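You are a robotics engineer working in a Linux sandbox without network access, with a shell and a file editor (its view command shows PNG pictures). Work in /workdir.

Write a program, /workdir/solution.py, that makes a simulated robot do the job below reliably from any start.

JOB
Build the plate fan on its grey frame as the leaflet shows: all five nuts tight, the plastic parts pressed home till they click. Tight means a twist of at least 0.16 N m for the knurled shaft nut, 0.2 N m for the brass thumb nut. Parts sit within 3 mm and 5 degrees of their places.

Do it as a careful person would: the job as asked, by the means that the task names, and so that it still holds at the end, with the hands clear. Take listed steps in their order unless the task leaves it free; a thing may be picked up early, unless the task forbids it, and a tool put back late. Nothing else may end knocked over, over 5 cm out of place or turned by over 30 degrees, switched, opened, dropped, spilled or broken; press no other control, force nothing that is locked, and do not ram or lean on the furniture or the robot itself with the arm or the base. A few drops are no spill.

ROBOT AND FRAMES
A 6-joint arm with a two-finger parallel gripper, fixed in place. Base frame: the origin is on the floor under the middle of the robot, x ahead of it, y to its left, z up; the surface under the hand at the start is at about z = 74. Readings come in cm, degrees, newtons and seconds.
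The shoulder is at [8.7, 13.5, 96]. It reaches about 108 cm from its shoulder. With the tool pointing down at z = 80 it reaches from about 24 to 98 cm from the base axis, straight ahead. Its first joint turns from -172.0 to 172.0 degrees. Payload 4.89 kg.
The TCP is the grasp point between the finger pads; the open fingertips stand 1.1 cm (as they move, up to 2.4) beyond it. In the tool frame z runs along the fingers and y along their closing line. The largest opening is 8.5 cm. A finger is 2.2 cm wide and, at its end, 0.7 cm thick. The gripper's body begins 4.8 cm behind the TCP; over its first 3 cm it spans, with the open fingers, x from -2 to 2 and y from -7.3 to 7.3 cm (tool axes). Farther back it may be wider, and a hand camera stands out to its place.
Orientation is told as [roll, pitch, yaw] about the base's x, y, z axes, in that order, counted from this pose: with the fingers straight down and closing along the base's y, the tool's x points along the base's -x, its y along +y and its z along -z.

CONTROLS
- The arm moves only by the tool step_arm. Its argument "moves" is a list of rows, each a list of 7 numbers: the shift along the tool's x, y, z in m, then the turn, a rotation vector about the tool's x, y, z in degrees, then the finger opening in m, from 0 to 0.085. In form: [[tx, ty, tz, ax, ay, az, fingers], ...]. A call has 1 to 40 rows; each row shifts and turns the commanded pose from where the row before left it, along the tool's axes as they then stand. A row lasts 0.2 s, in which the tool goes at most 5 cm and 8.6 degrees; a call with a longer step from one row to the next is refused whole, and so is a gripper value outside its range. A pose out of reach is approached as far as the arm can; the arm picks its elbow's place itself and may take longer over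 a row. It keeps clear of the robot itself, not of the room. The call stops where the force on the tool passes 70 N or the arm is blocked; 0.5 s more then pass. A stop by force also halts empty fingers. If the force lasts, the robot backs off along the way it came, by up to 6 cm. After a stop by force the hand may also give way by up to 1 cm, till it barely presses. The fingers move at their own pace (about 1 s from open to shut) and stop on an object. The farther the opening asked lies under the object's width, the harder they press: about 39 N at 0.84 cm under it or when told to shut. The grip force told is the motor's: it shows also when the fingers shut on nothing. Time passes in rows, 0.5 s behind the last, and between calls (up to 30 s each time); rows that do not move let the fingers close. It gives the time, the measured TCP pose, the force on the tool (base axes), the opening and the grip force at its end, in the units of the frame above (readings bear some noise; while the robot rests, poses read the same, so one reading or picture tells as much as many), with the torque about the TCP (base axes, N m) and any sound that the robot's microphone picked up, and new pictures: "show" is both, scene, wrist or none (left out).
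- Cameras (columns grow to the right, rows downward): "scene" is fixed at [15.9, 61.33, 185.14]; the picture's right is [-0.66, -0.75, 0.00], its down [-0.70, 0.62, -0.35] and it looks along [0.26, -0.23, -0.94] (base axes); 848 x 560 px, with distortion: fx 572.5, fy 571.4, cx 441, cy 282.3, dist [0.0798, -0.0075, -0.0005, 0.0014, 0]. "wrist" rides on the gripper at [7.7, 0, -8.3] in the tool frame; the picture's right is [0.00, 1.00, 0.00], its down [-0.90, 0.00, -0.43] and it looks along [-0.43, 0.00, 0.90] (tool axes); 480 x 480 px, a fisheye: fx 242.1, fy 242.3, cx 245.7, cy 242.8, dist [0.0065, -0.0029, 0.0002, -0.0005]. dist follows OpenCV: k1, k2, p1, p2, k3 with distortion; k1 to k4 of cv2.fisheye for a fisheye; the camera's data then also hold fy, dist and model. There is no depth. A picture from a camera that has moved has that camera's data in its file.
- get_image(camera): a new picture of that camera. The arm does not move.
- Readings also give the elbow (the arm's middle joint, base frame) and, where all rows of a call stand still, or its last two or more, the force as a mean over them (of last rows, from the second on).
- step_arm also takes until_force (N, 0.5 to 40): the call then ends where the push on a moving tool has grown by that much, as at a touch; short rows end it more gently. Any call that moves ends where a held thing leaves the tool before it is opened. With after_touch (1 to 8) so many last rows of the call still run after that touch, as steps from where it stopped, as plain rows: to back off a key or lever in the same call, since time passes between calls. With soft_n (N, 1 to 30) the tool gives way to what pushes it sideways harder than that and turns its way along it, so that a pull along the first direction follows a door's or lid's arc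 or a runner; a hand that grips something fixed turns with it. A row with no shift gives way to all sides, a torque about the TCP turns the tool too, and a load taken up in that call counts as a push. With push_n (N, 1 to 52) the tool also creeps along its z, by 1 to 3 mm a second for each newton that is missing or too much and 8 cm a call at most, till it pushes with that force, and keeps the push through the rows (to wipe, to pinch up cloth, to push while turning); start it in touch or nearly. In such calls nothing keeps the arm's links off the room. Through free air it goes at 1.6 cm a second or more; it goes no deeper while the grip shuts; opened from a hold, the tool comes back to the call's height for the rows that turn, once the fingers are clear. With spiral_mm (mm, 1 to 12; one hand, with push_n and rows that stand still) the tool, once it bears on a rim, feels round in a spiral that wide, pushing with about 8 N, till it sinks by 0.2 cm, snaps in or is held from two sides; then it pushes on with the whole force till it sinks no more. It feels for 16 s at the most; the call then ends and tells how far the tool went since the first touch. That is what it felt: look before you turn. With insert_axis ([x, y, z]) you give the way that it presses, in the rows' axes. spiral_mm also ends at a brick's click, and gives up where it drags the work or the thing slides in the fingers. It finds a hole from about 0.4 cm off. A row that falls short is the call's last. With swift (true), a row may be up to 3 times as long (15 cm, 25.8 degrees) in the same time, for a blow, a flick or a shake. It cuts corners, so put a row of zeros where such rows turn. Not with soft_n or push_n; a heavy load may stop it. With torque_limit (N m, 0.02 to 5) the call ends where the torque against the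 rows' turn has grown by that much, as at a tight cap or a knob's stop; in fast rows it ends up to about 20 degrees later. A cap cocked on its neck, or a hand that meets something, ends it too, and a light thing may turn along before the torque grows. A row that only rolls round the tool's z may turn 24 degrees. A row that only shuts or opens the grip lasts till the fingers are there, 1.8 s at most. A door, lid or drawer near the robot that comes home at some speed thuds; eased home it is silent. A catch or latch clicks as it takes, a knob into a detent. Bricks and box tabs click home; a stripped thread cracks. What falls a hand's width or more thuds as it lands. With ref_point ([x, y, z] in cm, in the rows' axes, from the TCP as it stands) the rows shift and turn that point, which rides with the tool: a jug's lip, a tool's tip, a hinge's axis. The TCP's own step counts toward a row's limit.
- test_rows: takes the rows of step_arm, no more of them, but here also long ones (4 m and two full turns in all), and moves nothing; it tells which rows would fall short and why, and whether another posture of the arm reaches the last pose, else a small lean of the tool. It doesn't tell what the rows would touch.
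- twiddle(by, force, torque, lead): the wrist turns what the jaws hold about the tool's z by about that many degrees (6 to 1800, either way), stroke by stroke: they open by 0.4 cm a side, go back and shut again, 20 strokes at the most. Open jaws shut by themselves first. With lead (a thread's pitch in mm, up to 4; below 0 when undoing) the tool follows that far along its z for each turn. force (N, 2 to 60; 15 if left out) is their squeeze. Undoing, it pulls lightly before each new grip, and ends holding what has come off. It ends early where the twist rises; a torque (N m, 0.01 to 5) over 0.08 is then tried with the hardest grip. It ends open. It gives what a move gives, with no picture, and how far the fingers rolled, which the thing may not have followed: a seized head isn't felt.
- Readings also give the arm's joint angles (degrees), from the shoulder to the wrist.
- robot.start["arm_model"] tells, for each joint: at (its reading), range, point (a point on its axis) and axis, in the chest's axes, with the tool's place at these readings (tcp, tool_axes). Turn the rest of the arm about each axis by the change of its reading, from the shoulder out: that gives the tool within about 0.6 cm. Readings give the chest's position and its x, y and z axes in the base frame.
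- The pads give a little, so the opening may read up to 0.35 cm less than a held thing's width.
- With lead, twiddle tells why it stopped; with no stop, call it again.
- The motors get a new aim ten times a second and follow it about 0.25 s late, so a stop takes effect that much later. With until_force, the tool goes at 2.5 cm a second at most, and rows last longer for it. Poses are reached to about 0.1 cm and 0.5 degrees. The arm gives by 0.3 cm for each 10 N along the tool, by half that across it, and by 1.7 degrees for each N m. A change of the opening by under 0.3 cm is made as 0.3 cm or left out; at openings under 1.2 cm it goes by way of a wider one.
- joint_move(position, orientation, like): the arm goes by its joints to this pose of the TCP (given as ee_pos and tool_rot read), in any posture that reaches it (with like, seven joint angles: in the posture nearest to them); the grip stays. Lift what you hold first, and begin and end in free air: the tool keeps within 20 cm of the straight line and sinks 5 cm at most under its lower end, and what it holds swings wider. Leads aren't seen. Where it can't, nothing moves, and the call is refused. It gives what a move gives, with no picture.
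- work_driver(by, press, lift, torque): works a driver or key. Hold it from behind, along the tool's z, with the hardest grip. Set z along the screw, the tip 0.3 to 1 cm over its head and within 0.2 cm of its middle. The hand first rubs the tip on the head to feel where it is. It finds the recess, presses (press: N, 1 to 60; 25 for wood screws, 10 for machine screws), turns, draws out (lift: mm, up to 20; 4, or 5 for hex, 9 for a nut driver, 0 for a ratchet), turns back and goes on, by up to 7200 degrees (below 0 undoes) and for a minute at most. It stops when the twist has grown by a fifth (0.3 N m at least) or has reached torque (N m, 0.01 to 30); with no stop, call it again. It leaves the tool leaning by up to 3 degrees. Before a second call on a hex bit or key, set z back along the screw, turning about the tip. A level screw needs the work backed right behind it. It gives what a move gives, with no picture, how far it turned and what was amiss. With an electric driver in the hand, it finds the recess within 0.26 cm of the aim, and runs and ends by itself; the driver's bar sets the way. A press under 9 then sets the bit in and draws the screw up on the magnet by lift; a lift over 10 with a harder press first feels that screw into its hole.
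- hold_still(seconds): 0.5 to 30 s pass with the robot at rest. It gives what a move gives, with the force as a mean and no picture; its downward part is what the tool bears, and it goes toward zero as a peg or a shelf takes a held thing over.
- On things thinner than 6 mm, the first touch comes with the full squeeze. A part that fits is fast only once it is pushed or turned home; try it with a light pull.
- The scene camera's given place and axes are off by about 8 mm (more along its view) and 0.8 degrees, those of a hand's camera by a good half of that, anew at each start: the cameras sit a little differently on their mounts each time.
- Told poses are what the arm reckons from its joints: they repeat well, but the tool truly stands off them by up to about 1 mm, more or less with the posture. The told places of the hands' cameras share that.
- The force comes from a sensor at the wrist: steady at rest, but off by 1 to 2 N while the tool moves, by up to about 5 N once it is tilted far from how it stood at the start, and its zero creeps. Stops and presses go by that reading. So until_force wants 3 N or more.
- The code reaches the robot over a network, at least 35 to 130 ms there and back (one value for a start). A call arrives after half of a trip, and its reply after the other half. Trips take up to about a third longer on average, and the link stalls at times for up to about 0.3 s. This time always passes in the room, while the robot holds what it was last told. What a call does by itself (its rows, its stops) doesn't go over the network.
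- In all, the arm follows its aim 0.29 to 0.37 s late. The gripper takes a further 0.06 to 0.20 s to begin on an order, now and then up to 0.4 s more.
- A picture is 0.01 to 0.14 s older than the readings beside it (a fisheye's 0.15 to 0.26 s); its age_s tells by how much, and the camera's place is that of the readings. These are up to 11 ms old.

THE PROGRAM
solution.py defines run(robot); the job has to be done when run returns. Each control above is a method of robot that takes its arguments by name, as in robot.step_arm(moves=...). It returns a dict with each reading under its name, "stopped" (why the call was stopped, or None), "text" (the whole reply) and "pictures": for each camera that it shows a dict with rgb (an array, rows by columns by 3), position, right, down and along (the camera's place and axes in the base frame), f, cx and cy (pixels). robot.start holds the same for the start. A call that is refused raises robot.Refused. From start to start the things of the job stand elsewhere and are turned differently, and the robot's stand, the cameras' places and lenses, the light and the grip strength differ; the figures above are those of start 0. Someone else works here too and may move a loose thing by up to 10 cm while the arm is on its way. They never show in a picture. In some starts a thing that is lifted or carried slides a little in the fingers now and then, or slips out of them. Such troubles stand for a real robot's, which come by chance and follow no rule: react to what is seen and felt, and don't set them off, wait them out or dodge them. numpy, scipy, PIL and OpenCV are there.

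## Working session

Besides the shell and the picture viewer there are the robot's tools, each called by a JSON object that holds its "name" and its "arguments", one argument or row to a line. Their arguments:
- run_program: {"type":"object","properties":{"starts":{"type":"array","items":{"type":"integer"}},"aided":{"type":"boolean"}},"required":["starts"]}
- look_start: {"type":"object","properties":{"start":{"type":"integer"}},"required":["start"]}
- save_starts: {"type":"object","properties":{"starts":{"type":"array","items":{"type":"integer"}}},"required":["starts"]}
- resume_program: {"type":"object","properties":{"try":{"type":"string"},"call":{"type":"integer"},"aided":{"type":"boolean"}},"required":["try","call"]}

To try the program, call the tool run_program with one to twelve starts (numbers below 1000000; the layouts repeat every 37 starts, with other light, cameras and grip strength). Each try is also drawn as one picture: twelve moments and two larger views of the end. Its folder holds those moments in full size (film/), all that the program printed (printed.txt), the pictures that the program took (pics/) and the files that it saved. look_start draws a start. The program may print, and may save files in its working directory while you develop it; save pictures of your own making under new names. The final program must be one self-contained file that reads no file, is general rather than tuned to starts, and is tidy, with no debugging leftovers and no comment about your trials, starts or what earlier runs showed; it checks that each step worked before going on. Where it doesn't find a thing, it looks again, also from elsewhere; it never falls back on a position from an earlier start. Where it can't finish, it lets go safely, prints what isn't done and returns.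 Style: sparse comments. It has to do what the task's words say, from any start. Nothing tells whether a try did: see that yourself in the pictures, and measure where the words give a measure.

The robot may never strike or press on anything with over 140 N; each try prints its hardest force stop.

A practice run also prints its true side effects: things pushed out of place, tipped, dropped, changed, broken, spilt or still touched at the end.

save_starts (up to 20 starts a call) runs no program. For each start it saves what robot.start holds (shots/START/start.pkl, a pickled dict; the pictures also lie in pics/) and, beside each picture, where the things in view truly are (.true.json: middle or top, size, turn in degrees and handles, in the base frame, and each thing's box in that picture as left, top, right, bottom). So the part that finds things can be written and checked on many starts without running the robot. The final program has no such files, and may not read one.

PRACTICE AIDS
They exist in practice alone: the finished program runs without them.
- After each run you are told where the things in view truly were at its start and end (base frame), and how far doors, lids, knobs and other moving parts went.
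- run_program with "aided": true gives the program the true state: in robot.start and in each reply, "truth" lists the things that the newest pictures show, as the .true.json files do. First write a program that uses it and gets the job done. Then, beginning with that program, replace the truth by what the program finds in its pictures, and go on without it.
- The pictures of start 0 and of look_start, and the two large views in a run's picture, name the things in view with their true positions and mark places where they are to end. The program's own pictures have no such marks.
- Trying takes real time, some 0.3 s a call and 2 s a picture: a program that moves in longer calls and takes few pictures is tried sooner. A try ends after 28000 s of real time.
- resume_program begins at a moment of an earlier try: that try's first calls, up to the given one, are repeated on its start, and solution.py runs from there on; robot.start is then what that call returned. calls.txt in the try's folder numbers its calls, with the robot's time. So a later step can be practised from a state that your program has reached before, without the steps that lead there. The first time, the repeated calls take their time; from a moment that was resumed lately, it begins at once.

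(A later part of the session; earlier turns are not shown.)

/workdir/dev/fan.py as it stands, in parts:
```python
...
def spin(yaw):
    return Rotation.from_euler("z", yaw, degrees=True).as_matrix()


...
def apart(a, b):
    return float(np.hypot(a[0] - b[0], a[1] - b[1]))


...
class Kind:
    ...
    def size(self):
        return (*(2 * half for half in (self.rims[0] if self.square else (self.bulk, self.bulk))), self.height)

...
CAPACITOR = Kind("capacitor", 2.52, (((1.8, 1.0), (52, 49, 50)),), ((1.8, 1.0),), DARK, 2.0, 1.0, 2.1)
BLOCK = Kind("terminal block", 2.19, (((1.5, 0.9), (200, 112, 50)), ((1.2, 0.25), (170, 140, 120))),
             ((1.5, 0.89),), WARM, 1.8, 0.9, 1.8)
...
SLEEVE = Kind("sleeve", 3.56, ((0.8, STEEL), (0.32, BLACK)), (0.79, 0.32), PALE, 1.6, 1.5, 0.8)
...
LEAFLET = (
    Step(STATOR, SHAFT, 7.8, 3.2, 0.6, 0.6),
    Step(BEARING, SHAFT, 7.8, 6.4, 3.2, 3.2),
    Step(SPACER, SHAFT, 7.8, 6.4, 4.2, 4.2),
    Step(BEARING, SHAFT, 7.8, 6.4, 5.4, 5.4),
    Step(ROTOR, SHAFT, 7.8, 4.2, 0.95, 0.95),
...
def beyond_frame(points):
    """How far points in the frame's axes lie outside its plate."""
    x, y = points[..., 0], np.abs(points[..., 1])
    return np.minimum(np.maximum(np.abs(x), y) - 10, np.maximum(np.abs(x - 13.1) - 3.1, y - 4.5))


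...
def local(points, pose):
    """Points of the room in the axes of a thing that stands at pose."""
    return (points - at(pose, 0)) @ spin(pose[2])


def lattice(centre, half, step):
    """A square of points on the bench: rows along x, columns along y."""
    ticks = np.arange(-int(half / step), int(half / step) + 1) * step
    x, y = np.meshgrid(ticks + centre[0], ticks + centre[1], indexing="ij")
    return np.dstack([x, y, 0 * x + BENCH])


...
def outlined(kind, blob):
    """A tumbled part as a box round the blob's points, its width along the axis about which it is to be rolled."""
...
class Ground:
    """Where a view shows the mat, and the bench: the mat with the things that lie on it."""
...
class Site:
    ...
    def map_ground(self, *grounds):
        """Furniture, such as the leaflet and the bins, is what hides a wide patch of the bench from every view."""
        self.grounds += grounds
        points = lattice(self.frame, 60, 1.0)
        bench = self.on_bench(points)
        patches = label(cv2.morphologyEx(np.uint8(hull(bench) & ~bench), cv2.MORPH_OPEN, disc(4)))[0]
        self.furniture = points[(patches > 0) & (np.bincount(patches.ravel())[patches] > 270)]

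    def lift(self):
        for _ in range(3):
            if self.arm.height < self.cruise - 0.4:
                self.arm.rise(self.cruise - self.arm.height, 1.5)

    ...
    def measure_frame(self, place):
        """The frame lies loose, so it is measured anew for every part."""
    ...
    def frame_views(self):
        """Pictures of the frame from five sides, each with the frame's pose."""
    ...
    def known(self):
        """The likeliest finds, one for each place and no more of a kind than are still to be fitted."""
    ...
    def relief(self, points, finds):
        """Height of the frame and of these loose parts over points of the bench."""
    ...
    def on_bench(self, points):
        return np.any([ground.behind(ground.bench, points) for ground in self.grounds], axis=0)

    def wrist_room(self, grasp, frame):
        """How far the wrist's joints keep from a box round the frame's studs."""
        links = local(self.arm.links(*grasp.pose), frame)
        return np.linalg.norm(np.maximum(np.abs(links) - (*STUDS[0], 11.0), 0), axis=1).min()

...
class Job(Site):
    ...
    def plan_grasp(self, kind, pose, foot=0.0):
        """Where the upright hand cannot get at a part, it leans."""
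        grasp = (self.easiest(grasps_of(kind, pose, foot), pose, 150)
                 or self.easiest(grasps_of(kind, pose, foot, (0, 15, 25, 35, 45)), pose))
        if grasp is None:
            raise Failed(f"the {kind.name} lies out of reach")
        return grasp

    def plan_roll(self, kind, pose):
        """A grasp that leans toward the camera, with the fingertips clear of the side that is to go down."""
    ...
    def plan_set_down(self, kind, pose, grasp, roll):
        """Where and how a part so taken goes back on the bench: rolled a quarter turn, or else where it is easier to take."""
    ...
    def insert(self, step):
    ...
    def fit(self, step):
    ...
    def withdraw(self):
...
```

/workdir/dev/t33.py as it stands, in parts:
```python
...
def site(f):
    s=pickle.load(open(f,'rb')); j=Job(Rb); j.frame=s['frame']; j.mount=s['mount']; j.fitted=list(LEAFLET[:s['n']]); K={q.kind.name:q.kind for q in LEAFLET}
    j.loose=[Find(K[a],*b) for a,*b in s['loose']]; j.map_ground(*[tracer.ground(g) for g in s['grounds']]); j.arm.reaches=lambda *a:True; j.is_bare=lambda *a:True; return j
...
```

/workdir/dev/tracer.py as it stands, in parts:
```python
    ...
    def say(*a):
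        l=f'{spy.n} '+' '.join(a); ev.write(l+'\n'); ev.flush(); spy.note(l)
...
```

```bash
cd /workdir/dev; sed -n 1120,1659p fan.py
```

```text
                 if beyond_frame(local(at(find.pose, 0), self.frame)) > 0 and self.clearance(find.pose) > 1.5
                 and (find.likeness > 0.72 or ground.behind(ground.bench, at(find.pose, find.kind.top)))]
        self.loose += finds
        for kind in kinds & self.upset:
            others = [find for find in self.known() if find.kind is not kind and not find.kind.upright]
            covered = self.silhouettes(view, centre, half + 12, others)
            tumbled = [find for find in strays(view, kind, centre, half, covered) if self.clearance(find.pose) > 1.5]
            self.loose += tumbled
            finds += tumbled
        return finds

    def survey(self, spacing, height):
        """Looks from above at everything that lies on the mat, and at whatever those looks bring into sight."""
        self.map_ground(Ground(self.scene(), self.frame, 75))
        spots = [spot for ground in self.grounds for spot in ground.islands()]
        done = []
        while True:
            spots = [spot for spot in spots if 9 < apart(spot, self.frame) < 70 and apart(spot, self.arm.axis) < 111
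                     and all(apart(spot, other) > spacing for other in done)]
            if not spots:
                return
            last = max(spots, key=lambda spot: bearing_of(spot - self.arm.axis[:2]))
            done.append(np.mean([spot for spot in spots if apart(spot, last) < spacing], axis=0))
            view = self.look(done[-1], height)
            self.map_ground(Ground(view, done[-1], 55))
            self.note(view, done[-1], spacing + 8, 0.0045 * height)
            spots += self.grounds[-1].islands()

    def known(self):
        """The likeliest finds, one for each place and no more of a kind than are still to be fitted."""
        left, kept = [step.kind for step in LEAFLET[len(self.fitted):]], []
        for find in sorted(self.loose, key=lambda find: -find.likeness):
            if find.sure and find.kind in left and all(apart(find.pose, other.pose) > 1.5 for other in kept):
                kept.append(find)
                left.remove(find.kind)
        tumbled = [find for find in self.loose if find.kind.upright]
        return kept + [find for find in tumbled if all(apart(find.pose, other.pose) > 2 for other in kept)]

    def relief(self, points, finds):
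        """Height of the frame and of these loose parts over points of the bench."""
        x, y, _ = np.moveaxis(local(points, self.frame), -1, 0)
        heights = frame_relief(x, y, self.fitted) * 1.0
        for find in finds:
            x, y, _ = np.moveaxis(local(points, find.pose), -1, 0)
            for mask, height in part_solids(find.kind, x, y):
                heights = np.maximum(heights, mask * height)
        return heights

    def silhouettes(self, view, centre, half, finds):
        """The pixels in which a view shows the frame or these loose parts."""
        points = lattice(centre, half, 0.15).reshape(-1, 3)
        heights = self.relief(points, finds)
        mask = np.zeros_like(view.usable)
        for level in np.arange(0.0, heights.max(), 0.2):
            cols, rows = np.clip(view.project(points[heights > level] + level * UP).round().astype(int), 0, len(mask) - 1).T
            mask[rows, cols] = 1
        return cv2.dilate(mask, np.ones((5, 5), np.uint8))

    def on_bench(self, points):
        return np.any([ground.behind(ground.bench, points) for ground in self.grounds], axis=0)

    def wrist_room(self, grasp, frame):
        """How far the wrist's joints keep from a box round the frame's studs."""
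        links = local(self.arm.links(*grasp.pose), frame)
        return np.linalg.norm(np.maximum(np.abs(links) - (*STUDS[0], 11.0), 0), axis=1).min()

    def wrist_danger(self, grasp):
        """A leaning hand brings the wrist down to the height of the frame and the furniture."""
        links = self.arm.links(*grasp.pose)
        aside = min(self.clearance(link) + 0.3 * (link[2] - BENCH - 14) for link in links)
        return np.interp(aside, (4, 7, 10), (300, 100, 0)) + 110 * (self.wrist_room(grasp, self.frame) < WRIST_ROOM)

    def crowding(self, grasps, part):
        """For each grasp, how near hand and wrist come to known things and how much of the hand is in unseen space."""
        leaning = any(grasp.tilt for grasp in grasps)
        points = lattice(part, 32 if leaning else 16, 0.4).reshape(-1, 3)
        heights = self.relief(points, [find for find in self.known() if apart(find.pose, part) > 1.5])
        solid = np.vstack([(points + (heights[:, None] - down) * UP)[heights > down]
                           for down in ((0, 2.5, 5) if leaning else (0,))])
        costs = []
        for grasp in grasps:
            boxes, rot = hand_boxes(grasp.gap), attitude(grasp.yaw, grasp.tilt)
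            near = (solid - grasp.pos) @ rot
            near = near[(np.abs(near[:, :2]) < (12.5, 9.5)).all(1), None]
            aside = np.maximum(boxes[:, 0] - near, near - boxes[:, 1])[..., :2].max(2)
            danger = (np.interp(aside, (-0.6, 0, 0.5, 1.2, 2), (500, 300, 40, 4, 0))
                      * np.interp(boxes[:, 1, 2] - near[..., 2], (-1.5, 0, 0.5, 3), (0, 0.1, 0.5, 1)))
            body = grasp.pos + hand_points(grasp.gap + 1).reshape(-1, 3) * (1.15, 1.1, 1) @ rot.T
            unseen = (~self.on_bench(body[body[:, 2] < BENCH + 17])).sum()
            costs.append(danger.max(initial=0.0) + min(unseen, 100) + (self.wrist_danger(grasp) if grasp.tilt else 0))
        return np.array(costs)

    def easiest(self, grasps, part, limit=np.inf):
        """The least crowded and costly of the grasps that the arm reaches; those like one that has missed count as crowded."""
        arm = self.arm
        grasps = [grasp for grasp in grasps if arm.allows(*grasp.pose)]
        crowding = self.crowding(grasps, part) + [80 * sum(map(grasp.like, self.missed)) for grasp in grasps]
        for i in np.argsort(crowding + [abs(arm.roll(grasp.pos, grasp.yaw)) / 200 + grasp.cost for grasp in grasps]):
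            if crowding[i] < limit and arm.reaches(*grasps[i].pose):
                return grasps[i]
        return None

    def free_spots(self, kind, near):
        """Places on the bench with room for the part and within the upright hand's reach, the best first."""
        points = lattice(self.frame, 70, 1.0)
        bench = self.on_bench(points)
        room = distance_transform_edt(bench & (self.relief(points, self.known()) == 0))
        out = np.linalg.norm(points[..., :2] - self.arm.axis[:2], axis=2)
        costs = (np.linalg.norm(points[..., :2] - near[:2], axis=2) + 2 * np.abs(out - np.clip(out, 52, 70))
                 - 8 * np.minimum(room, kind.bulk + 6) - 4 * np.minimum(distance_transform_edt(bench), 14))
        usable = self.in_reach(points, 4) & (out > 38) & (room > kind.bulk + 1)
        spots = points[usable][np.argsort(costs[usable])]
        while len(spots):
            yield spots[0]
            spots = spots[np.linalg.norm(spots - spots[0], axis=1) > 5]

    def is_bare(self, spot, radius):
        ground = Ground(self.look(spot, 23 + radius), spot, radius + 3)
        patch = lattice(spot, radius, 0.3).reshape(-1, 3)
        patch = patch[np.linalg.norm(patch - spot, axis=1) < radius]
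        return (~ground.behind(ground.mat, patch)).sum() < 2 + 0.01 * len(patch)


class Job(Site):
    def confirm(self, kind):
        """A noted part of this kind, measured from straight above: its shape as it lies, and its pose."""
        for _ in range(12):
            guesses = [find for find in self.loose if kind in (find.kind, find.kind.upright)]
            if not guesses:
                break
            xy = max(guesses, key=lambda find: find.rank).pose
            view = self.look(xy, 24)
            self.loose = [find for find in self.loose if apart(find.pose, xy) > 9]
            finds = [find for find in self.note(view, xy, 13, 0.1)
                     if apart(find.pose, xy) < 2.5 and kind in (find.kind, find.kind.upright)]
            for find in finds:
                if find.kind.upright:
                    return find.kind, np.array(find.pose)
                if find.sure or kind in self.upset and not find.rival:
                    find.pose, share = fit_part(view, kind, find.pose)
                    if share > (0.35 if find.sure else 0.6) and (kind not in self.upset or self.stands(kind, find.pose, view)):
                        return kind, find.pose
            self.loose = [find for find in self.loose if find not in finds]
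        return None

    def locate(self, kind):
        """The search gets ever closer; last it looks where the impeller and the guard lay, which may hide a part."""
        searches = [(16, 36, None), (11, 31, None), (8, 27, None)]
        searches += [(11, 31, wide) for wide in (IMPELLER, GUARD) if wide.bulk > kind.bulk and not self.has(wide)]
        found = self.confirm(kind)
        while searches and not found:
            spacing, height, wide = searches.pop(0)
            if spacing < 10:
                self.upset.add(kind)
            if wide:
                self.set_aside(wide)
            self.survey(spacing, height)
            found = self.confirm(kind)
        if not found:
            raise Failed(f"no {kind.name} was found")
        return found

    def feel_top(self, kind, lowest):
        """Sets the fingertips on the top of the part below them and gives its foot's height."""
        gap = 4.15 if kind is IMPELLER else 0.0 if kind.square or kind is CAP else 0.7 * kind.width
        length = kind.height + tip_length(gap)
        self.arm.fingers(gap)
        self.arm.rise(lowest + length - self.arm.height, 0.15, until_force=4)
        return self.arm.height - length

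    def stands(self, kind, pose, view):
        """Whether a part that may have tumbled is the right way up, by its height and the marks on its top."""
        if kind in (GUARD, IMPELLER):
            return True
        grasp = self.plan_grasp(kind, pose)
        if grasp.tilt:
            return True
        self.arm.fingers(grasp.gap)
        self.travel(at(pose, max(kind.size) + 3.0), grasp.yaw, exact=True)
        if kind in (BLOCK, CAPACITOR) and max(marked(seen, kind, pose) for seen in (view, self.picture())) < 0.3:
            return False
        return -0.22 < self.feel_top(kind, -0.5) < 0.35

    def plan_grasp(self, kind, pose, foot=0.0):
        """Where the upright hand cannot get at a part, it leans."""
        grasp = (self.easiest(grasps_of(kind, pose, foot), pose, 150)
                 or self.easiest(grasps_of(kind, pose, foot, (0, 15, 25, 35, 45)), pose))
        if grasp is None:
            raise Failed(f"the {kind.name} lies out of reach")
        return grasp

    def plan_roll(self, kind, pose):
        """A grasp that leans toward the camera, with the fingertips clear of the side that is to go down."""
        grasps = []
        for yaw in np.add(pose[2], kind.feet):
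            tips = at(pose[:2] + min(kind.size[0] / 2 - 1.1, 0.55) * heading(yaw), kind.tips + 0.55)
            if abs(self.arm.roll(tips, yaw)) < 100:
                grasps.append(Grasp(tips - tip_length(kind.width) * attitude(yaw, -30)[:, 2], yaw, -30, kind.width))
        return self.easiest(grasps, pose, 150)

    def plan_set_down(self, kind, pose, grasp, roll):
        """Where and how a part so taken goes back on the bench: rolled a quarter turn, or else where it is easier to take."""
        foot = at(pose, 0) + roll * np.r_[kind.size[0] * heading(grasp.yaw), kind.top] / 2
        foot = attitude(grasp.yaw, grasp.tilt).T @ (foot - grasp.pos)
        tilt, turn = grasp.tilt + 90 * roll, pose[2] - grasp.yaw
        for spot in self.free_spots(kind, pose):
            out = self.arm.outward(spot)
            yaws = out + (np.arange(-60, 61, 15) if roll else np.arange(-165, 166, 15))
            to_roll = kind.upright and not roll
            if to_roll:
                yaws = yaws[np.abs(wrap(yaws + turn - out, 360 / len(kind.feet))) < 35]
            down = self.easiest([Grasp(spot - attitude(yaw, tilt) @ foot, yaw, tilt, grasp.width) for yaw in yaws], spot, 100)
            if (down and (not to_roll or self.plan_roll(kind, np.r_[spot[:2], down.yaw + turn]))
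                    and self.is_bare(spot, kind.bulk + 1)):
                return down
        raise Failed(f"no room was found to set the {kind.name} down")

    def hover(self, kind, grasp):
        self.lift()
        self.arm.fingers(grasp.gap)
        return self.travel(grasp.pos + (kind.height - kind.tips + 0.8) * UP, grasp.yaw, grasp.tilt, exact=True)

    def shut(self, kind, grasp):
        """True if the fingers meet the part; one that has tumbled may be caught at any of its widths."""
        least, most = grasp.width - 0.35, grasp.width + 0.35
        if kind.upright:
            least, most = max(0.8, 0.6 * min(kind.upright.size)), grasp.gap - 0.2
        self.arm.fingers(least - 1.15)
        if least < self.arm.gap < most:
            return True
        self.arm.fingers(grasp.gap)
        return False

    def close_on(self, kind, grasp):
        return self.arm.rise(grasp.pos[2] - self.arm.pos[2], 0.3, until_force=5) and self.shut(kind, grasp)

    def grasp(self, kind, pose, grasp):
        if not self.hover(kind, grasp):
            return False
        if not kind.upright:
            seen, share = fit_part(self.picture(), kind, pose, (5, 3, 2, 1.5))
            if share < 0.25 or apart(seen, pose) > (0.5 if grasp.tilt else 0.25):
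                return False
        if not self.close_on(kind, grasp):
            return False
        self.hold = Hold(kind, pose, grasp, self.arm, self.picture())
        self.loose = [find for find in self.loose if apart(find.pose, pose) > 2]
        self.lift()
        return True

    def holding(self):
        return abs(self.arm.gap - self.hold.gap) < 0.5

    def let_go(self):
        self.arm.fingers(max(self.hold.gap, self.hold.grasp.width) + 1.0)
        self.hold = None

    def put_down(self, grasp=None):
        """Sets the held part on the bench, by default back where it was; False if it has slipped out."""
        hold, grasp = self.hold, grasp or self.hold.grasp
        if self.holding() and grasp.tilt > 50:    # the wrist stays high on the way
            self.travel(at(grasp.pos, self.cruise), grasp.yaw, 25.0)
        if self.holding() and self.travel(grasp.pos + 4.5 * UP, grasp.yaw, grasp.tilt):
            self.arm.rise(-7.0, 0.18, until_force=4)
        kind, held = hold.kind.upright or hold.kind, self.holding()
        self.upset.add(kind)
        self.loose += [Find(kind, (*xy[:2], 0.0), 1.0) for xy in [self.arm.pos] + [hold.source] * (not held)]
        self.let_go()
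        self.lift()
        return held

    def set_aside(self, kind):
        shape, pose = self.locate(kind)
        grasp = self.plan_grasp(shape, pose)
        down = self.plan_set_down(shape, pose, grasp, False)
        if self.grasp(shape, pose, grasp):
            self.put_down(down)

    def pick(self, kind):
        """A tumbled part is first rolled upright, and a far one set down where the upright hand gets at it."""
        for _ in range(24):
            shape, pose = self.locate(kind)
            roll = self.plan_roll(shape, pose) if shape.upright else None
            grasp = roll or self.plan_grasp(shape, pose)
            if self.wrist_room(grasp, self.frame) < WRIST_ROOM:
                self.move_frame(lambda frame: self.wrist_room(grasp, frame) > WRIST_ROOM + 1.5)
                self.measure_frame(SHAFT)
                continue
            down = self.plan_set_down(shape, pose, grasp, grasp is roll) if grasp.tilt or shape.upright else None
            if not self.grasp(shape, pose, grasp):
                self.upset.add(kind)
                self.missed.append(grasp)
                if beyond_frame(local(at(pose, 0), self.frame)) < 0:
                    return False
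            elif down is None:
                return True
            elif not self.put_down(down):
                return False
        raise Failed(f"the {kind.name} could not be picked up")

    def slide_frame(self, shift):
        """Slides the frame over the mat, held by its shaft or the topmost part on that."""
        stack = [(done.kind, done.home) for done in self.fitted if done.place == SHAFT and done.kind is not STATOR]
        kind, foot = stack[-1] if stack else (SPINDLE, 0.0)
        grasp = self.plan_grasp(kind, self.frame, foot)
        if self.hover(kind, grasp) and self.close_on(kind, grasp):
            start = self.arm.pos
            self.arm.shift(shift, 0.3, until_force=30)
            self.frame = self.frame + (self.arm.pos - start) * (1, 1, 0)
            self.arm.fingers(grasp.gap)

    def fallen(self, kind, before):
        """A part that lies in, on or against the frame: its shape, its pose and the grasps for it."""
        after = self.frame_views()
        self.frame = after[0][1]
        if kind in (IMPELLER, GUARD):
            hub = find_hub(kind, before, after)
            return hub and (kind, np.r_[hub[0][:2], 0.0], hub_grasps(kind, *hub))
        section = find_fallen(kind, before, after, self.fitted, [find for find in self.known() if not find.kind.upright])
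        if section is None:
            return None
        x, y, z = section.mean(0)
        floor = frame_relief(x, y, self.fitted)
        section = placed(section, self.frame)
        find = outlined(kind, section[:, :2])
        return find.kind, np.array(find.pose), pinches(section, max(z - 1.3, floor * (floor < z - 0.5) + 0.12))

    def take_out(self, kind, pose, grasp):
        """The hand goes as deep as it can; if what it then holds is heavy or does not come freely, it lets go."""
        arm = self.arm
        down = self.plan_set_down(kind, pose, Grasp.over(pose, kind.tips, grasp.yaw, 0.0, grasp.width), False)
        arm.fingers(grasp.gap)
        self.travel(at(grasp.pos, SAFE + 8), grasp.yaw, grasp.tilt, exact=True)
        empty = arm.load
        if arm.rise(grasp.pos[2] + 1.5 - arm.pos[2], 0.35, until_force=6):
            arm.rise(grasp.pos[2] - arm.pos[2], 0.1, until_force=5)
        if arm.pos[2] > grasp.pos[2] + 2.5 or not self.shut(kind, grasp):
            return False
        self.hold, start = Hold(kind, pose, grasp, arm, self.picture()), arm.height
        arm.rise(0.7, 0.2)
        for height in (start + 2.5, start + SAFE):
            arm.rise(height - arm.height, 0.35, until_force=10)
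            if arm.height < height - 1 or arm.load > empty + 7:
                arm.rise(start - arm.height, 0.3, until_force=25)
                self.let_go()
                return False
        return self.put_down(down)

    def take_off_seat(self, step):
        pose = np.r_[placed([*step.place, 0.0], self.frame)[:2], self.frame[2]]
        grasp = self.easiest(grasps_of(step.kind, pose, step.rest, play=1.1), pose)
        return grasp is not None and self.take_out(step.kind, pose, grasp)

    def fish(self, step, before):
        """Takes a part that has slipped into or onto the frame out again, and sets it on the mat."""
        kind, over_frame = step.kind, beyond_frame(local(self.arm.pos, self.frame)) < 0
        for attempt in range(14):
            fallen = self.fallen(kind, before)
            # On its own seat a part hardly shows as new, so the fingers feel for it there.
            seated = apart(local(at(fallen[1], 0), self.frame), step.place) < 2.5 if fallen else over_frame
            if seated and attempt % 3 == 0 and kind not in (IMPELLER, GUARD):
                if self.take_off_seat(step) or fallen is None:
                    return
                continue
            if fallen is None:
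                return
            shape, pose, grasps = fallen
            grasp = self.easiest(grasps, pose)
            if grasp is None:
                return
            # By the ring's wall the fingers have no room, so the frame is slid till the part lies between two spokes.
            place = local(at(pose, 0), self.frame)
            aside = place - 3.55 * np.sign(place) * (1, 1, 0)
            if (kind in (BEARING, SPACER, NUT) and 3 < apart(place, SHAFT) < 8 and np.linalg.norm(aside) > 0.6
                    and (any(apart(miss.pos, pose) < 4 for miss in self.missed) or self.crowding([grasp], pose)[0] > 80)):
                self.slide_frame(spin(self.frame[2]) @ aside)
            elif self.take_out(shape, pose, grasp):
                return
            else:
                self.missed.append(grasp)

    def way_for_frame(self, suits):
        """The shortest slide of the frame over bare mat to a pose that suits."""
        home = bearing_of(self.arm.axis[:2] - self.frame[:2])
        grounds = [Ground(self.look(self.frame[:2] + 17 * heading(home + turn), 30), self.frame, 48) for turn in (-80, 0, 80)]
        points = lattice(self.frame, 42, 0.5).reshape(-1, 3)
        points = points[~np.any([ground.behind(ground.mat, points) for ground in grounds], axis=0)]
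        points = points[beyond_frame(local(points, self.frame)) > 0.7]
        weights = np.where(self.on_bench(points), 1.0, 10.0)
        ways = []
        for turn in range(-80, 81, 8):
            swept = np.zeros(len(points), bool)
            for length in range(1, 26):
                shift = length * np.r_[heading(home + turn), 0.0]
                swept |= beyond_frame(local(points - shift, self.frame)) < min(0.2 * length, 2.0)
                if suits(self.frame + shift):
                    ways.append((length + 3 * weights[swept].sum(), shift))
                    break
        if not ways:
            raise Failed("no better place was found for the frame")
        return min(ways, key=lambda way: way[0])[1]

    def move_frame(self, suits):
        shift = self.way_for_frame(suits)
        self.measure_frame(SHAFT)
        self.slide_frame(shift)

    def bring_near(self, step):
        """Moves the frame until the upright hand reaches the step's seat."""
        places = [(*place, 0.0) for place in (STUDS if step.place in STUDS else [step.place])]
        for _ in range(4):
            self.measure_frame(step.place)
            if self.in_reach(placed(places, self.frame), 1.0).all():
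                return
            self.move_frame(lambda frame: self.in_reach(placed(places, frame), 2.5).all())
        raise Failed("the frame could not be brought into reach")

    def seat_yaw(self, step):
        period = step.kind.period or 90
        out = self.arm.outward(placed([*step.place, 0.0], self.frame))
        return out + wrap(self.frame[2] - self.hold.turn - out, period)

    def seat(self, step, foot):
        """The TCP's place and yaw that hold the part over its seat, with its foot at this height."""
        yaw = self.seat_yaw(step)
        return placed([*step.place, foot], self.frame) - attitude(yaw) @ self.hold.foot, yaw

    def lower(self, step):
        """Down until the part rests; where it hangs on an edge, the hand pushes lightly, then feels for the hole."""
        arm = self.arm
        if step.snug < step.clear - 1:
            if arm.rise(step.snug + 0.9 + self.hang - arm.height, 0.3, until_force=4):
                arm.move(*self.seat(step, step.snug + 0.3), exact=True)
        stalls = 0
        while stalls < 3 and self.holding():
            before = arm.height
            arm.rise(step.rest - 0.3 + self.hang - arm.height, 0.15, until_force=4)
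            if arm.height - self.hang < step.rest + 0.2:
                arm.stay(3, push_n=5)
                return arm.height - self.hang > step.home - 0.18 and self.holding()
            if before - arm.height < 0.1:
                stalls += 1
                if stalls == 1:
                    arm.stay(4, push_n=8)
                elif stalls == 2:
                    arm.stay(4, push_n=8, spiral_mm=2.5)
        return False

    def insert(self, step):
        self.arm.clicked = False
        for _ in range(2):
            if self.holding() and self.travel(*self.seat(step, step.clear + 0.6), exact=True):
                view = self.picture()
                if not self.holding() or self.hold.slide(view) > 1 or not self.frame_stayed(view, step.place):
                    return False
                if self.lower(step):
                    return True
            if self.holding() and step.kind is not GUARD:
                self.measure_frame(step.place)
        return False

    def press(self, step):
        """With the fingertips on its top, ever harder till it clicks; they may slide off round a hub."""
        arm = self.arm
        above, yaw = arm.pos + (step.kind.height - step.kind.tips + 0.9) * UP, arm.yaw
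        self.let_go()
        for _ in range(3):
            arm.move(above, yaw, exact=True)
            self.feel_top(step.kind, step.home - 0.4)
            for force in range(8, 37, 4):
                if arm.clicked or arm.gap > arm.grip + 0.65:
                    break
                arm.stay(5, push_n=force)
            if arm.gap > arm.grip + 0.65:
                arm.fingers(step.kind.width + 1.0)
            if arm.clicked:
                return
        raise Failed(f"the {step.kind.name} did not click")

    def tighten(self, step):
        arm = self.arm
        self.hold = None
        for _ in range(7):
            reply = arm.take(self.robot.twiddle(by=1800, lead=step.pitch, torque=step.twist))
            arm.grip = arm.gap
            if "rose to the torque" in reply["text"]:
                arm.rise(step.kind.height + 1.0, 1.0)
                if self.feel_top(step.kind, step.home - 0.4) < step.home + 0.25:
                    return
                break
        raise Failed(f"the {step.kind.name} did not go tight on its seat")

    def fit(self, step):
        before, self.missed = None, []
        for _ in range(10):
            self.bring_near(step)
            before = before or self.frame_views()
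            picked = self.pick(step.kind)
            if picked and self.insert(step):
                break
            if not picked or not self.put_down():
                self.fish(step, before)
        else:
            raise Failed(f"the {step.kind.name} did not go onto its seat")
        if step.pressed:
            self.press(step)
        elif step.pitch:
            self.tighten(step)
        else:
            self.let_go()
        self.lift()
        self.fitted.append(step)

    def build(self):
        if self.frame is None:
            self.calibrate()
        for step in LEAFLET[len(self.fitted):]:
            self.fit(step)

    def withdraw(self):
        try:
            if self.hold is not None:
                self.put_down()
            self.arm.fingers(self.arm.gap + 1.0)
            self.lift()
            self.arm.rise(8.0, 2.0)
        except self.robot.Refused as trouble:
            print(f"The hand could not be drawn back: {trouble}")


def run(robot):
    job = Job(robot)
    try:
        job.build()
    except Exception as trouble:
        left = ", ".join(step.kind.name for step in LEAFLET[len(job.fitted):])
        print(f"Stopped: {trouble}. Not fitted: {left}.")
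    else:
        print("The fan is built.")
    job.withdraw()
```

```bash
cd /workdir/dev; cat > t34.py <<'E'
import re,glob,numpy as np,time,sys
from t33 import *
import fan
print([n for n in dir(fan.Job) if not n.startswith('_')][:5])
import inspect
print(inspect.getsource(fan.Kind)); print(inspect.getsource(fan.outlined)); print(inspect.getsource(fan.Grasp)); print(inspect.getsource(fan.Find))
E
python3 t34.py; ls /workdir/runs | tail -60 | tr '\n' ' '; cat replay.py; sed -n 1,60p fan.py
```

```text
['bring_near', 'build', 'calibrate', 'clearance', 'close_on']
@dataclass(frozen=True)
class Kind:
    name: str
    top: float        # height of the face that the camera measures
    face: tuple       # (half size, colour) from the outside in; a half size is a radius or (along, across)
    rims: tuple       # half sizes of the face's outer and inner edge
    tint: tuple       # colour direction in which the face differs from what lies round it
    width: float      # between the fingers
    tips: float       # height of the fingertips when they hold it
    bulk: float       # radius of all of it
    dome: float = 0.0     # how far it rises over that face
    upright: object = None    # for a part that has tumbled, its kind when it stands,
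    feet: tuple = ()          # and the directions in which its foot may point

    @property
    def square(self):
        return isinstance(self.rims[0], tuple)

    @property
    def height(self):
        return self.top + self.dome

    @property
    def size(self):
        return (*(2 * half for half in (self.rims[0] if self.square else (self.bulk, self.bulk))), self.height)

    def sides(self):
        """The hand's turns against the part at which it can be held, each with the width there and how far askew it is."""
        if self.square:
            return [(turn + skew, 2 * self.rims[0][turn % 180 == 0], abs(skew))
                    for turn in (0, 90, 180, 270) for skew in (0, 10, -10)]
        return [(turn, self.width, 0) for turn in range(0, 360, 10)]

    @property
    def period(self):
        """The turn after which it fits again; 0 for a round part."""
        return 180 if self.square else 90 if self is GUARD else 0

def outlined(kind, blob):
    """A tumbled part as a box round the blob's points, its width along the axis about which it is to be rolled."""
    centre, (length, width), yaw = cv2.minAreaRect(np.float32(blob))
    wide = wide_end(blob) if kind in (ROTOR, CAP, NUT, THUMB) else None
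    if wide is not None:
        centre, yaw = blob.mean(0), wide + 180 * (kind in (NUT, THUMB))
        length, width = np.ptp(blob @ spin(yaw)[:2, :2], axis=0)
    elif (length > width) != (kind is SLEEVE or max(length, width) > 7):
        length, width, yaw = width, length, yaw + 90
    height = np.clip(np.prod(kind.size) / (length * width + 1e-3), min(kind.size), max(kind.size))
    shape = Kind(kind.name, height, (), ((length / 2, width / 2),), kind.tint, width, max(0.15, height / 2 - 1.45),
                 np.hypot(length, width) / 2, max(kind.size) - height, kind, (0, 180) if wide is None else (0,))
    return Find(shape, (*centre, yaw), 0.5)

@dataclass
class Grasp:
    pos: np.ndarray
    yaw: float
    tilt: float
    width: float
    play: float = 1.6
    cost: float = 0.0

    @classmethod
    def over(cls, xy, tips, yaw, tilt, width, play=1.6, cost=0.0):
        """With the fingertips' lowest edge at this height."""
        fingers = attitude(yaw, tilt)[:, 2]
        middle = at(xy, tips + 1.1 * abs(heading(tilt)[1])) + fingers * (1, 1, 0)
        return cls(middle - tip_length(width) * fingers, yaw, tilt, width, play, cost)

    @property
    def pose(self):
        return self.pos, self.yaw, self.tilt

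    @property
    def gap(self):
        return min(8.5, self.width + self.play)

    def like(self, other):
        turn, lean = wrap(self.yaw - other.yaw, 180), abs(self.tilt) - abs(other.tilt)
        return apart(self.pos, other.pos) < 3 and abs(turn) < 25 and abs(lean) < 5

@dataclass(eq=False)
class Find:
    kind: Kind
    pose: tuple
    likeness: float
    rival: float = 0.0    # by how much another kind fits that place better

    @property
    def rank(self):
        return self.likeness - 2 * self.rival

    @property
    def sure(self):
        return self.likeness > 0.72 and not self.rival

028_start53 028_start54 028_start55 028_start56 028_start57 028_start58 028_start59 028_start60 029_start86 029_start87 029_start88 029_start89 029_start90 029_start91 029_start92 029_start93 029_start94 029_start95 029_start96 029_start97 030_start229 031_start222 031_start223 031_start224 031_start225 031_start226 031_start227 031_start228 031_start230 031_start231 031_start232 031_start233 031_start245 032_start259 033_start264 033_start265 033_start266 033_start267 033_start268 033_start269 033_start270 033_start271 033_start272 033_start273 033_start274 033_start275 034_start269 035_start24 035_start25 035_start26 035_start27 035_start28 035_start29 035_start30 035_start31 035_start32 035_start33 035_start34 035_start35 036_start29 import json,glob,cv2,numpy as np,types
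from fan import *
def load(d,n,cam='wrist'):
    f=f'/workdir/runs/{d}/pics/{n:03d}_{cam}'; j=json.load(open(f+'.json')); j['rgb']=cv2.imread(f+'.png')[...,::-1]; return j
def nums(d): return sorted(int(f.split('/')[-1].split('_')[0]) for f in glob.glob(f'/workdir/runs/{d}/pics/*_wrist.json'))
class Run:
    def __init__(s,d):
        s.d=d; j=load(d,0); s.n=nums(d)
        t=open(f'/workdir/runs/{d}/pics/000_wrist.json').read()
        s.A=np.array([[0,1,0],[-.9026,0,-.4305],[-.4305,0,.9026]]); s.cam=np.array([7.7,0,-8.3]); s.mount=np.r_[s.A@s.cam,0,0,0]
    def view(s,n,gap=8.5):
        j=load(s.d,n); told=np.array([j['right'],j['down'],j['along']]); rot=told.T@s.A; u,_,v=np.linalg.svd(rot); rot=u@v
        return View(j,types.SimpleNamespace(pos=np.array(j['position'])-rot@s.cam,rot=rot,gap=gap),s.mount)
    def cal(s,centre):
        views=[s.view(n) for n in s.n[1:8]]
        centre=search_frame(views[0],centre,14,.3)[1]
        poses=[fit_rims(v,frame_rims(),search_frame(v,centre,2.5,.25)[1],free=(0,1,2,3),hidden=behind_frame(()))[0] for v in views]
        s.mount,s.frame,met=calibrate(views,poses,s.mount); print('cal',s.mount.round(2),s.frame.round(2),met)
"""Builds the plate fan on its frame. Lengths in cm, angles in degrees, heights over the bench."""
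from dataclasses import dataclass

import cv2
import numpy as np
from scipy.ndimage import binary_fill_holes, distance_transform_edt, label
from scipy.optimize import least_squares, minimize
from scipy.spatial.transform import Rotation

BENCH = 74.0
SAFE = 13.0           # the frame and the parts all stand lower than this
WRIST_ROOM = 6.8      # the radius of the wrist's joints, with some to spare
DOWN = np.diag([-1.0, 1.0, -1.0])
UP = np.array([0.0, 0.0, 1.0])


class Failed(Exception):
    pass


def spin(yaw):
    return Rotation.from_euler("z", yaw, degrees=True).as_matrix()


def attitude(yaw, tilt=0.0):
    """Tool axes; a positive tilt swings the fingers toward the camera's side."""
    return spin(yaw) @ Rotation.from_euler("y", tilt, degrees=True).as_matrix() @ DOWN


def heading(angle):
    return np.array([np.cos(np.radians(angle)), np.sin(np.radians(angle))])


def bearing_of(v):
    return np.degrees(np.arctan2(v[1], v[0]))


def wrap(angle, period=360.0):
    return (angle + period / 2) % period - period / 2


def at(xy, height):
    return np.array([xy[0], xy[1], BENCH + height])


def apart(a, b):
    return float(np.hypot(a[0] - b[0], a[1] - b[1]))


def placed(points, pose):
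    """Points given in a thing's own axes, for the thing standing at pose (x, y, yaw)."""
    return np.asarray(points, float) @ spin(pose[2]).T + at(pose, 0)


def tip_length(gap):
    """How far the fingertips stand beyond the TCP."""
    return np.sqrt(5.75 ** 2 - (gap / 2 - 0.55) ** 2) - 3.33


MAT = (60, 112, 78)
```

```bash
cd /workdir/dev; cat > t34.py <<'E'
import re,glob,numpy as np,time,sys
from t33 import *
import fan
rng=np.random.default_rng(0)
D=sorted(glob.glob('/workdir/runs/033*'))
for d in D:
    S=sorted(glob.glob(d+'/state*.pkl'),key=lambda f:int(re.findall(r'\d+',f)[-1]))
    if not S: continue
    j=site(S[int(rng.integers(0,3))]); t=time.time()
    pts=lattice(j.frame,45,1.0).reshape(-1,3); pts=pts[j.on_bench(pts)&(j.relief(pts,j.known())==0)&(beyond_frame(local(pts,j.frame))>2)]
    out=[]
    for _ in range(3):
        xy=pts[rng.integers(len(pts))]; yaw=rng.uniform(0,360)
        kind=[SLEEVE,CAPACITOR,BLOCK][_]
        L,W=kind.size[2],kind.size[0]
        blob=np.array([[a*L/2,b*W/2] for a in(-1,1) for b in(-1,1)])@spin(yaw)[:2,:2].T+xy[:2]
        f=outlined(kind,blob); shape,pose=f.kind,np.array(f.pose)
        try:
            roll=j.plan_roll(shape,pose); g=roll or j.plan_grasp(shape,pose)
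            wr=j.wrist_room(g,j.frame)
            dn=j.plan_set_down(shape,pose,g,g is roll)
            out.append(f'{"R" if roll else "g"}{g.tilt:.0f} r{apart(xy,j.arm.axis):.0f} wr{wr:.1f} ->t{dn.tilt:.0f} d{apart(dn.pos,xy):.0f}')
        except Failed as e: out.append(f'FAIL r{apart(xy,j.arm.axis):.0f} {e}')
    print(d[-8:],' | '.join(out),f'{time.time()-t:.0f}s',flush=True)
E
timeout 500 python3 t34.py; tail -3 /workdir/runs/036_start29/calls.txt; ls /workdir/runs/036_start29
```

```text
start264 g15 r94 wr13.9 ->t15 d30 | R-30 r41 wr24.9 ->t60 d2 | g0 r81 wr23.1 ->t0 d21 1s
start265 R-30 r98 wr17.0 ->t60 d30 | g45 r104 wr22.3 ->t45 d34 | g0 r83 wr25.8 ->t0 d17 0s
start266 R-30 r89 wr9.5 ->t60 d23 | R-30 r60 wr20.2 ->t60 d24 | g0 r79 wr35.3 ->t0 d10 0s
start267 R-30 r86 wr16.3 ->t60 d84 | R-30 r81 wr13.1 ->t60 d84 | R-30 r80 wr10.0 ->t60 d51 1s
start268 R-30 r61 wr34.2 ->t60 d16 | R-30 r60 wr34.6 ->t60 d16 | FAIL r114 the terminal block lies out of reach 0s
start269 R-30 r44 wr29.1 ->t60 d18 | g45 r94 wr10.6 ->t45 d38 | FAIL r115 the terminal block lies out of reach 0s
start270 g35 r102 wr6.0 ->t35 d55 | FAIL r121 the capacitor lies out of reach | R-30 r56 wr22.6 ->t60 d18 0s
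start271 R-30 r60 wr21.8 ->t60 d5 | R-30 r83 wr25.9 ->t60 d18 | g25 r99 wr29.2 ->t25 d35 0s
start272 g35 r102 wr14.5 ->t35 d27 | g45 r104 wr9.6 ->t45 d33 | R-30 r71 wr22.5 ->t60 d2 0s
start273 g35 r103 wr8.6 ->t35 d32 | R-30 r83 wr19.2 ->t60 d67 | g25 r91 wr12.8 ->t25 d23 1s
start274 R-30 r77 wr27.9 ->t60 d27 | R-30 r79 wr21.4 ->t60 d35 | g0 r85 wr34.9 ->t0 d12 1s
start275 g25 r32 wr24.1 ->t25 d27 | FAIL r115 the capacitor lies out of reach | R-30 r98 wr8.5 ->t60 d37 0s
676 1509.9 s get_image
677 1511.2 s step_arm
678 1513.5 s step_arm
calls.txt
film
film.png
pics
printed.txt
solution.py
```

```bash
cd /workdir/dev; grep -n "class Site" fan.py; sed -n '/^class Site/,/def note/p' fan.py; sed -n '/^class View/,/def project/p' fan.py; cat /workdir/runs/036_start29/solution.py
```

```text
964:class Site:
class Site:
    """What is known of the bench, and the moves by which the hand looks at it."""

    def __init__(self, robot):
        self.robot, self.arm = robot, Arm(robot)
        wrist = robot.start["pictures"]["wrist"]
        lever = np.subtract(wrist["position"], self.arm.pos)
        self.camera = self.arm.rot.T @ lever
        self.mount = np.r_[np.array([wrist["right"], wrist["down"], wrist["along"]]) @ lever, 0.0, 0.0, 0.0]
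        self.frame = self.hold = None
        self.fitted, self.loose, self.grounds, self.missed, self.upset = [], [], [], [], set()
        self.furniture = np.empty((0, 3))

    @property
    def hang(self):
        """How far the fingertips or the held part reach below the TCP."""
        return 3.0 if self.hold is None else -(self.arm.rot @ self.hold.foot)[2]

    @property
    def cruise(self):
        return SAFE + max(self.hang, 3.0)

    def has(self, kind):
        return any(step.kind is kind for step in self.fitted)

    def in_reach(self, points, spare=1.5):
        return self.arm.slack(np.asarray(points) * (1, 1, 0) + (BENCH + SAFE + 5) * UP) > spare

    def clearance(self, xy):
        return np.linalg.norm(self.furniture[:, :2] - xy[:2], axis=1).min(initial=np.inf)

    def map_ground(self, *grounds):
        """Furniture, such as the leaflet and the bins, is what hides a wide patch of the bench from every view."""
        self.grounds += grounds
        points = lattice(self.frame, 60, 1.0)
        bench = self.on_bench(points)
        patches = label(cv2.morphologyEx(np.uint8(hull(bench) & ~bench), cv2.MORPH_OPEN, disc(4)))[0]
        self.furniture = points[(patches > 0) & (np.bincount(patches.ravel())[patches] > 270)]

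    def lift(self):
        for _ in range(3):
            if self.arm.height < self.cruise - 0.4:
                self.arm.rise(self.cruise - self.arm.height, 1.5)

    def travel(self, pos, yaw, tilt=0.0, exact=False):
        """Up, across and, feeling for anything in the way, down."""
        self.lift()
        above = at(pos, max(self.cruise, pos[2] - BENCH))
        if not self.arm.move(above, yaw, tilt):
            return False
        if above[2] > pos[2] + 0.7 and not self.arm.rise(pos[2] + 0.6 - self.arm.aim[2], 0.5, until_force=6):
            return False
        return self.arm.move(pos, yaw, tilt, exact) if exact or above[2] > pos[2] else True

    def picture(self):
        view = View(self.robot.get_image(camera="wrist")["pictures"]["wrist"], self.arm, self.mount)
        if self.hold is not None:
            view.usable[self.hold.hides] = 0
        return view

    def scene(self):
        return View(self.robot.get_image(camera="scene")["pictures"]["scene"])

    def look(self, xy, height, yaw=None):
        """A picture with the camera over xy, or as near to that as the arm reaches and the furniture allows."""
        arm, out = self.arm, self.arm.outward(xy)

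        def clear():
            return min(map(self.clearance, (pos, pos + attitude(yaw, tilt) @ self.camera))) > 4

        for yaw, tilt in ((out, 0), (out + 155, 0), (out + 155, 25)) if yaw is None else ((yaw, 0),):
            pos = at(xy, height) - attitude(yaw, tilt) @ self.camera
            pos[2] = max(pos[2], BENCH + self.cruise)
            if arm.slack(pos, yaw, tilt) > 1.5 and clear():
                break
        pos = arm.drawn_in(pos, yaw, tilt, 1.5)
        while not clear() and apart(pos, arm.axis) > 40:
            pos[:2] -= heading(bearing_of(pos - arm.axis))
        pos[:2] += heading(bearing_of(pos - arm.axis)) * max(25 - apart(pos, arm.axis), 0.0)
        self.travel(pos, arm.outward(pos) - np.clip(arm.roll(pos, yaw), -165, 165), tilt)
        return self.picture()

    def find_frame(self):
        """Where it last stood, else where the scene camera sees it, with the arm swung out of the way."""
        arm, guess = self.arm, self.frame
        openings = 0.0 if self.has(IMPELLER) else 0.7
        for swing in (None, -20, 50, 10, -50, None):
            if guess is not None:
                view = self.look(guess, 34)
                score, pose = search_frame(view, guess, 14, 0.3, openings)
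                if score > 0.48:
                    self.frame = np.array(pose)
                    return view
            if swing is not None:
                self.travel(at(arm.axis[:2] + 40 * heading(swing), 32), swing)
            scene = self.scene()
            middle = scene.pos + scene.axes[2] * (BENCH - scene.pos[2]) / scene.axes[2][2]
            score, pose = search_frame(scene, middle, 50, 0.5, openings)
            guess = pose if score > 0.35 else None
        raise Failed("the frame was not found")

    def calibrate(self):
        for _ in range(3):
            views = [self.find_frame()]
            centre, out = self.frame[:2], self.arm.outward(self.frame)
            views += [self.look(centre, 24.5, out + turn) for turn in (-135, -45, 45, 135)]
            views += [self.look(centre + 9 * heading(out + turn), 28, out) for turn in (-90, 90)]
            poses = [fit_rims(view, frame_rims(), search_frame(view, centre, 2.5, 0.25)[1], free=(0, 1, 2, 3),
                              hidden=behind_frame(()))[0] for view in views]
            mount, frame, met = calibrate(views, poses, self.mount)
            if met > 0.78:
                self.mount, self.frame = mount, frame
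                self.map_ground(*(Ground(view, frame, 45) for view in views))
                return
        raise Failed("the frame could not be measured")

    def fit_frame(self, view, reaches=(7, 4, 2.5, 1.5)):
        pose, share, met = fit_rims(view, frame_rims(), self.frame, reaches, hidden=behind_frame(self.fitted))
        return pose[:3], share, met

    def measure_frame(self, place):
        """The frame lies loose, so it is measured anew for every part."""
        guarded = self.has(GUARD)
        for _ in range(3):
            xy = placed([*place, 0.0], self.frame) if guarded else self.frame
            out = self.arm.outward(xy)
            yaw = bearing_of(xy[:2] - self.frame[:2]) + 90 if guarded else self.frame[2]
            yaw = out + wrap(yaw - out, 180 if guarded else 90)
            for turn in (0, 90, 180):
                pose, share, met = self.fit_frame(self.look(xy, 24.5, yaw + turn))
                if share > (0.35 if guarded else 0.65) and met > 70:
                    self.frame = pose
                    return
                if share < 0.2:
                    break
            self.frame = self.fit_frame(self.find_frame())[0]
        raise Failed("the frame could not be measured")

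    def frame_views(self):
        """Pictures of the frame from five sides, each with the frame's pose."""
        views = []
        for place, turn in (((1, 0), 90), ((13, 0), 90), ((1, 12), 0), ((-11, 0), 90), ((1, -12), 0)):
            xy = placed([*place, 0.0], self.frame)
            out = self.arm.outward(xy)
            views.append(self.look(xy, 30, out + wrap(self.frame[2] + turn - out, 180)))
        pose, share, _ = max(map(self.fit_frame, views), key=lambda fit: fit[2])
        return [(view, pose if share > 0.35 else self.frame.copy()) for view in views]

    def frame_stayed(self, view, place):
        pose, share, _ = self.fit_frame(view, (3, 2, 1.5))
        return share > 0.27 and apart(*(placed([*place, 0.0], p) for p in (pose, self.frame))) < 0.35

    def note(self, view, centre, half, step):
class View:
    """One picture. A hand camera's place is the TCP plus a lever, its axes the told ones turned by a twist."""

    def __init__(self, picture, arm=None, mount=None):
        self.picture = picture
        self.told = np.array([picture["right"], picture["down"], picture["along"]], float)
        self.axes, self.pos = self.told, np.array(picture["position"], float)
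        rgb = picture["rgb"].astype(np.float32)
        self.usable = np.ones(rgb.shape[:2], np.uint8)
        if arm is not None:
            self.tcp, self.tool = arm.pos, arm.rot
            self.remount(mount)
            self.mask_hand(arm.gap)
        soft = cv2.blur(rgb, (5, 5))
        green = (soft[..., 1] > 1.3 * soft[..., 0]) & (soft[..., 1] > 1.12 * soft[..., 2]) & (soft[..., 1] > 45)
        mat = np.median(soft[green], axis=0) if green.mean() > 0.02 else MAT
        self.rgb = rgb * np.float32(np.divide(MAT, mat))

    def remount(self, mount):
        self.pos = self.tcp + mount[:3] @ self.told
        self.axes = Rotation.from_rotvec(mount[3:6], degrees=True).as_matrix().T @ self.told

    def mask_hand(self, gap):
        rows, cols = np.indices(self.usable.shape)
        self.usable[np.hypot(cols - self.picture["cx"], rows - self.picture["cy"]) > 1.05 * self.picture["f"]] = 0
        for box in hand_points(gap)[:-2]:
            self.usable[self.region(self.tcp + box @ self.tool.T)] = 0
        self.usable = cv2.erode(self.usable, np.ones((5, 5), np.uint8))

    def region(self, points, margin=0):
        """The pixels that a convex thing with these points covers."""
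        mask = np.zeros_like(self.usable)
        cv2.fillConvexPoly(mask, cv2.convexHull(self.project(points).round().astype(np.int32)), 1)
        return cv2.dilate(mask, np.ones((2 * margin + 1,) * 2, np.uint8)) > 0

    def outlines(self):
        soft = cv2.GaussianBlur(np.sqrt(np.maximum(self.rgb, 0) + 4), (0, 0), 0.9)
        return np.tanh(np.sqrt((cv2.Sobel(soft, -1, 1, 0) ** 2 + cv2.Sobel(soft, -1, 0, 1) ** 2).sum(2)) / 6)

    def project(self, points):
import sys
sys.path.insert(0,'/workdir/dev')
from fan import *
def run(robot):
    arm=Arm(robot); arm.grip=3.2
    def show(t): r=arm.reply; print(t,r['ee_pos'],r['tool_rot'],r['contact_force'],r['finger_gap'],r['grasp_force'],r['joint angles'],r['elbow'],r['stopped'],'|',r['text'][-260:].replace('\n',' '))
    print(arm.pos,arm.yaw,arm.tilt)
    print(arm.rise(-2.86,0.3,until_force=5)); show('down')
    robot.get_image(camera='wrist'); robot.get_image(camera='scene')
    arm.fingers(0.1); show('shut')
    robot.get_image(camera='wrist')
    arm.fingers(3.2); show('open')
    arm.rise(16-arm.height,1.5); show('up')
```

```bash
cd /workdir/dev; cat > ../solution.py <<'E'
import sys; sys.path.insert(0,'/workdir/dev')
import tracer, fan, numpy as np
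def run(robot):
    def body(j,say):
        j.mount=np.array([-0.23,-3.48,-10.83,0.38,0.33,0.17]); j.frame=np.array([53.67,48.11,276.96]); j.fitted=list(fan.LEAFLET[:11]); j.arm.grip=3.2
        j.lift(); j.measure_frame(fan.SHAFT); say('frame',str(j.frame))
        j.map_ground(*[fan.Ground(v,j.frame,45) for v,_ in j.frame_views()])
        j.fit(fan.LEAFLET[11]); j.withdraw()
    tracer.run(robot,body=body,pics=False)
E
python3 -c "
import fan
for i,s in enumerate(fan.LEAFLET): print(i,s.kind.name,s.place)"
```

```text
0 stator (0.0, 0.0)
1 bearing (0.0, 0.0)
2 spacer (0.0, 0.0)
3 bearing (0.0, 0.0)
4 rotor (0.0, 0.0)
5 shaft nut (0.0, 0.0)
6 impeller (0.0, 0.0)
7 nose cap (0.0, 0.0)
8 terminal block (13.0, -1.8)
9 capacitor (13.0, 1.8)
10 cover (13.0, 0.0)
11 sleeve (8.0, 8.0)
12 sleeve (-8.0, -8.0)
13 sleeve (8.0, -8.0)
14 sleeve (-8.0, 8.0)
15 guard (0.0, 0.0)
16 thumb nut (8.0, 8.0)
17 thumb nut (-8.0, -8.0)
18 thumb nut (8.0, -8.0)
19 thumb nut (-8.0, 8.0)
```

{"name": "resume_program", "arguments": {
  "try": "035_start29",
  "call": 671
}}

```text
start 29: the program crashed; ended at 1506 s after 0 calls; force stops 0; side effects: none; picture: runs/037_start29/film.png
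truly, at the start (base frame, cm): plate fan frame middle [54.2, 45.0, 79.5], turned -83.0 degrees; small stator middle [43.5, 1.4, 75.2], turned -53.0 degrees; sealed bearing middle [37.7, 51.0, 74.5], turned -97.0 degrees; sealed bearing middle [34.4, 77.6, 74.5], turned 116.0 degrees; brass spacer middle [43.3, 66.5, 74.6], turned -22.0 degrees; small rotor middle [54.3, -2.2, 76.9], turned -35.0 degrees; guard sleeve middle [43.2, 20.7, 75.8], turned 28.0 degrees; guard sleeve middle [51.7, 88.3, 75.8], turned -103.0 degrees; guard sleeve middle [55.8, 82.6, 75.8], turned 154.0 degrees; guard sleeve middle [69.4, 82.8, 75.8], turned -124.0 degrees; small wire guard middle [58.5, 70.0, 76.5], turned -90.0 degrees; knurled shaft nut middle [35.7, 18.8, 74.8], turned 170.0 degrees; blue impeller middle [57.7, 21.8, 75.6], turned -90.0 degrees; white nose cap middle [37.9, 9.9, 75.0], turned 94.0 degrees; terminal block middle [44.9, 16.0, 75.1], turned -80.0 degrees; small capacitor middle [32.8, 67.0, 75.3], turned -3.0 degrees
truly, at the end (base frame, cm): plate fan frame middle [54.1, 45.0, 79.5], turned -83.0 degrees; small rotor middle [53.8, 48.1, 77.8], turned -8.0 degrees; guard sleeve middle [51.7, 88.3, 75.8], turned -103.0 degrees; guard sleeve middle [55.8, 82.6, 75.8], turned 154.0 degrees; guard sleeve middle [69.4, 82.8, 75.8], turned -124.0 degrees; small wire guard middle [58.5, 70.0, 76.5], turned -90.0 degrees; blue impeller middle [53.8, 48.0, 79.1], turned -90.0 degrees; white nose cap middle [53.8, 48.1, 81.7], turned -149.0 degrees; terminal cover middle [55.3, 35.2, 76.4], turned -83.0 degrees; brass thumb nut middle [41.9, 80.5, 74.8], turned 71.0 degrees; brass thumb nut middle [37.8, 69.7, 74.8], turned 84.0 degrees; brass thumb nut middle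 [37.5, 57.4, 74.8], turned -42.0 degrees; brass thumb nut middle [43.4, 74.2, 74.8], turned 139.0 degrees; plate fan leaflet middle [84.4, 51.0, 87.3], turned -78.0 degrees
Traceback (most recent call last):
  File "solution.py", line 9, in run
    tracer.run(robot,body=body,pics=False)
    ~~~~~~~~~~^^^^^^^^^^^^^^^^^^^^^^^^^^^^
  File "/workdir/dev/tracer.py", line 67, in run
    if body: body(J(spy),say)
                  ~^^^^^
  File "/workdir/dev/tracer.py", line 65, in init2
    else: init(s,r)
          ~~~~^^^^^
  File "/workdir/dev/fan.py", line 969, in __init__
    wrist = robot.start["pictures"]["wrist"]
            ~~~~~~~~~~~~~~~~~~~~~~~^^^^^^^^^
KeyError: 'wrist'
```

```bash
cd /workdir/dev; python3 - <<'E'
s=open('../solution.py').read()
s=s.replace("def run(robot):\n","def run(robot):\n    robot.start['pictures']=robot.get_image(camera='wrist')['pictures']\n")
open('../solution.py','w').write(s)
E
```

```text
(no output)
```

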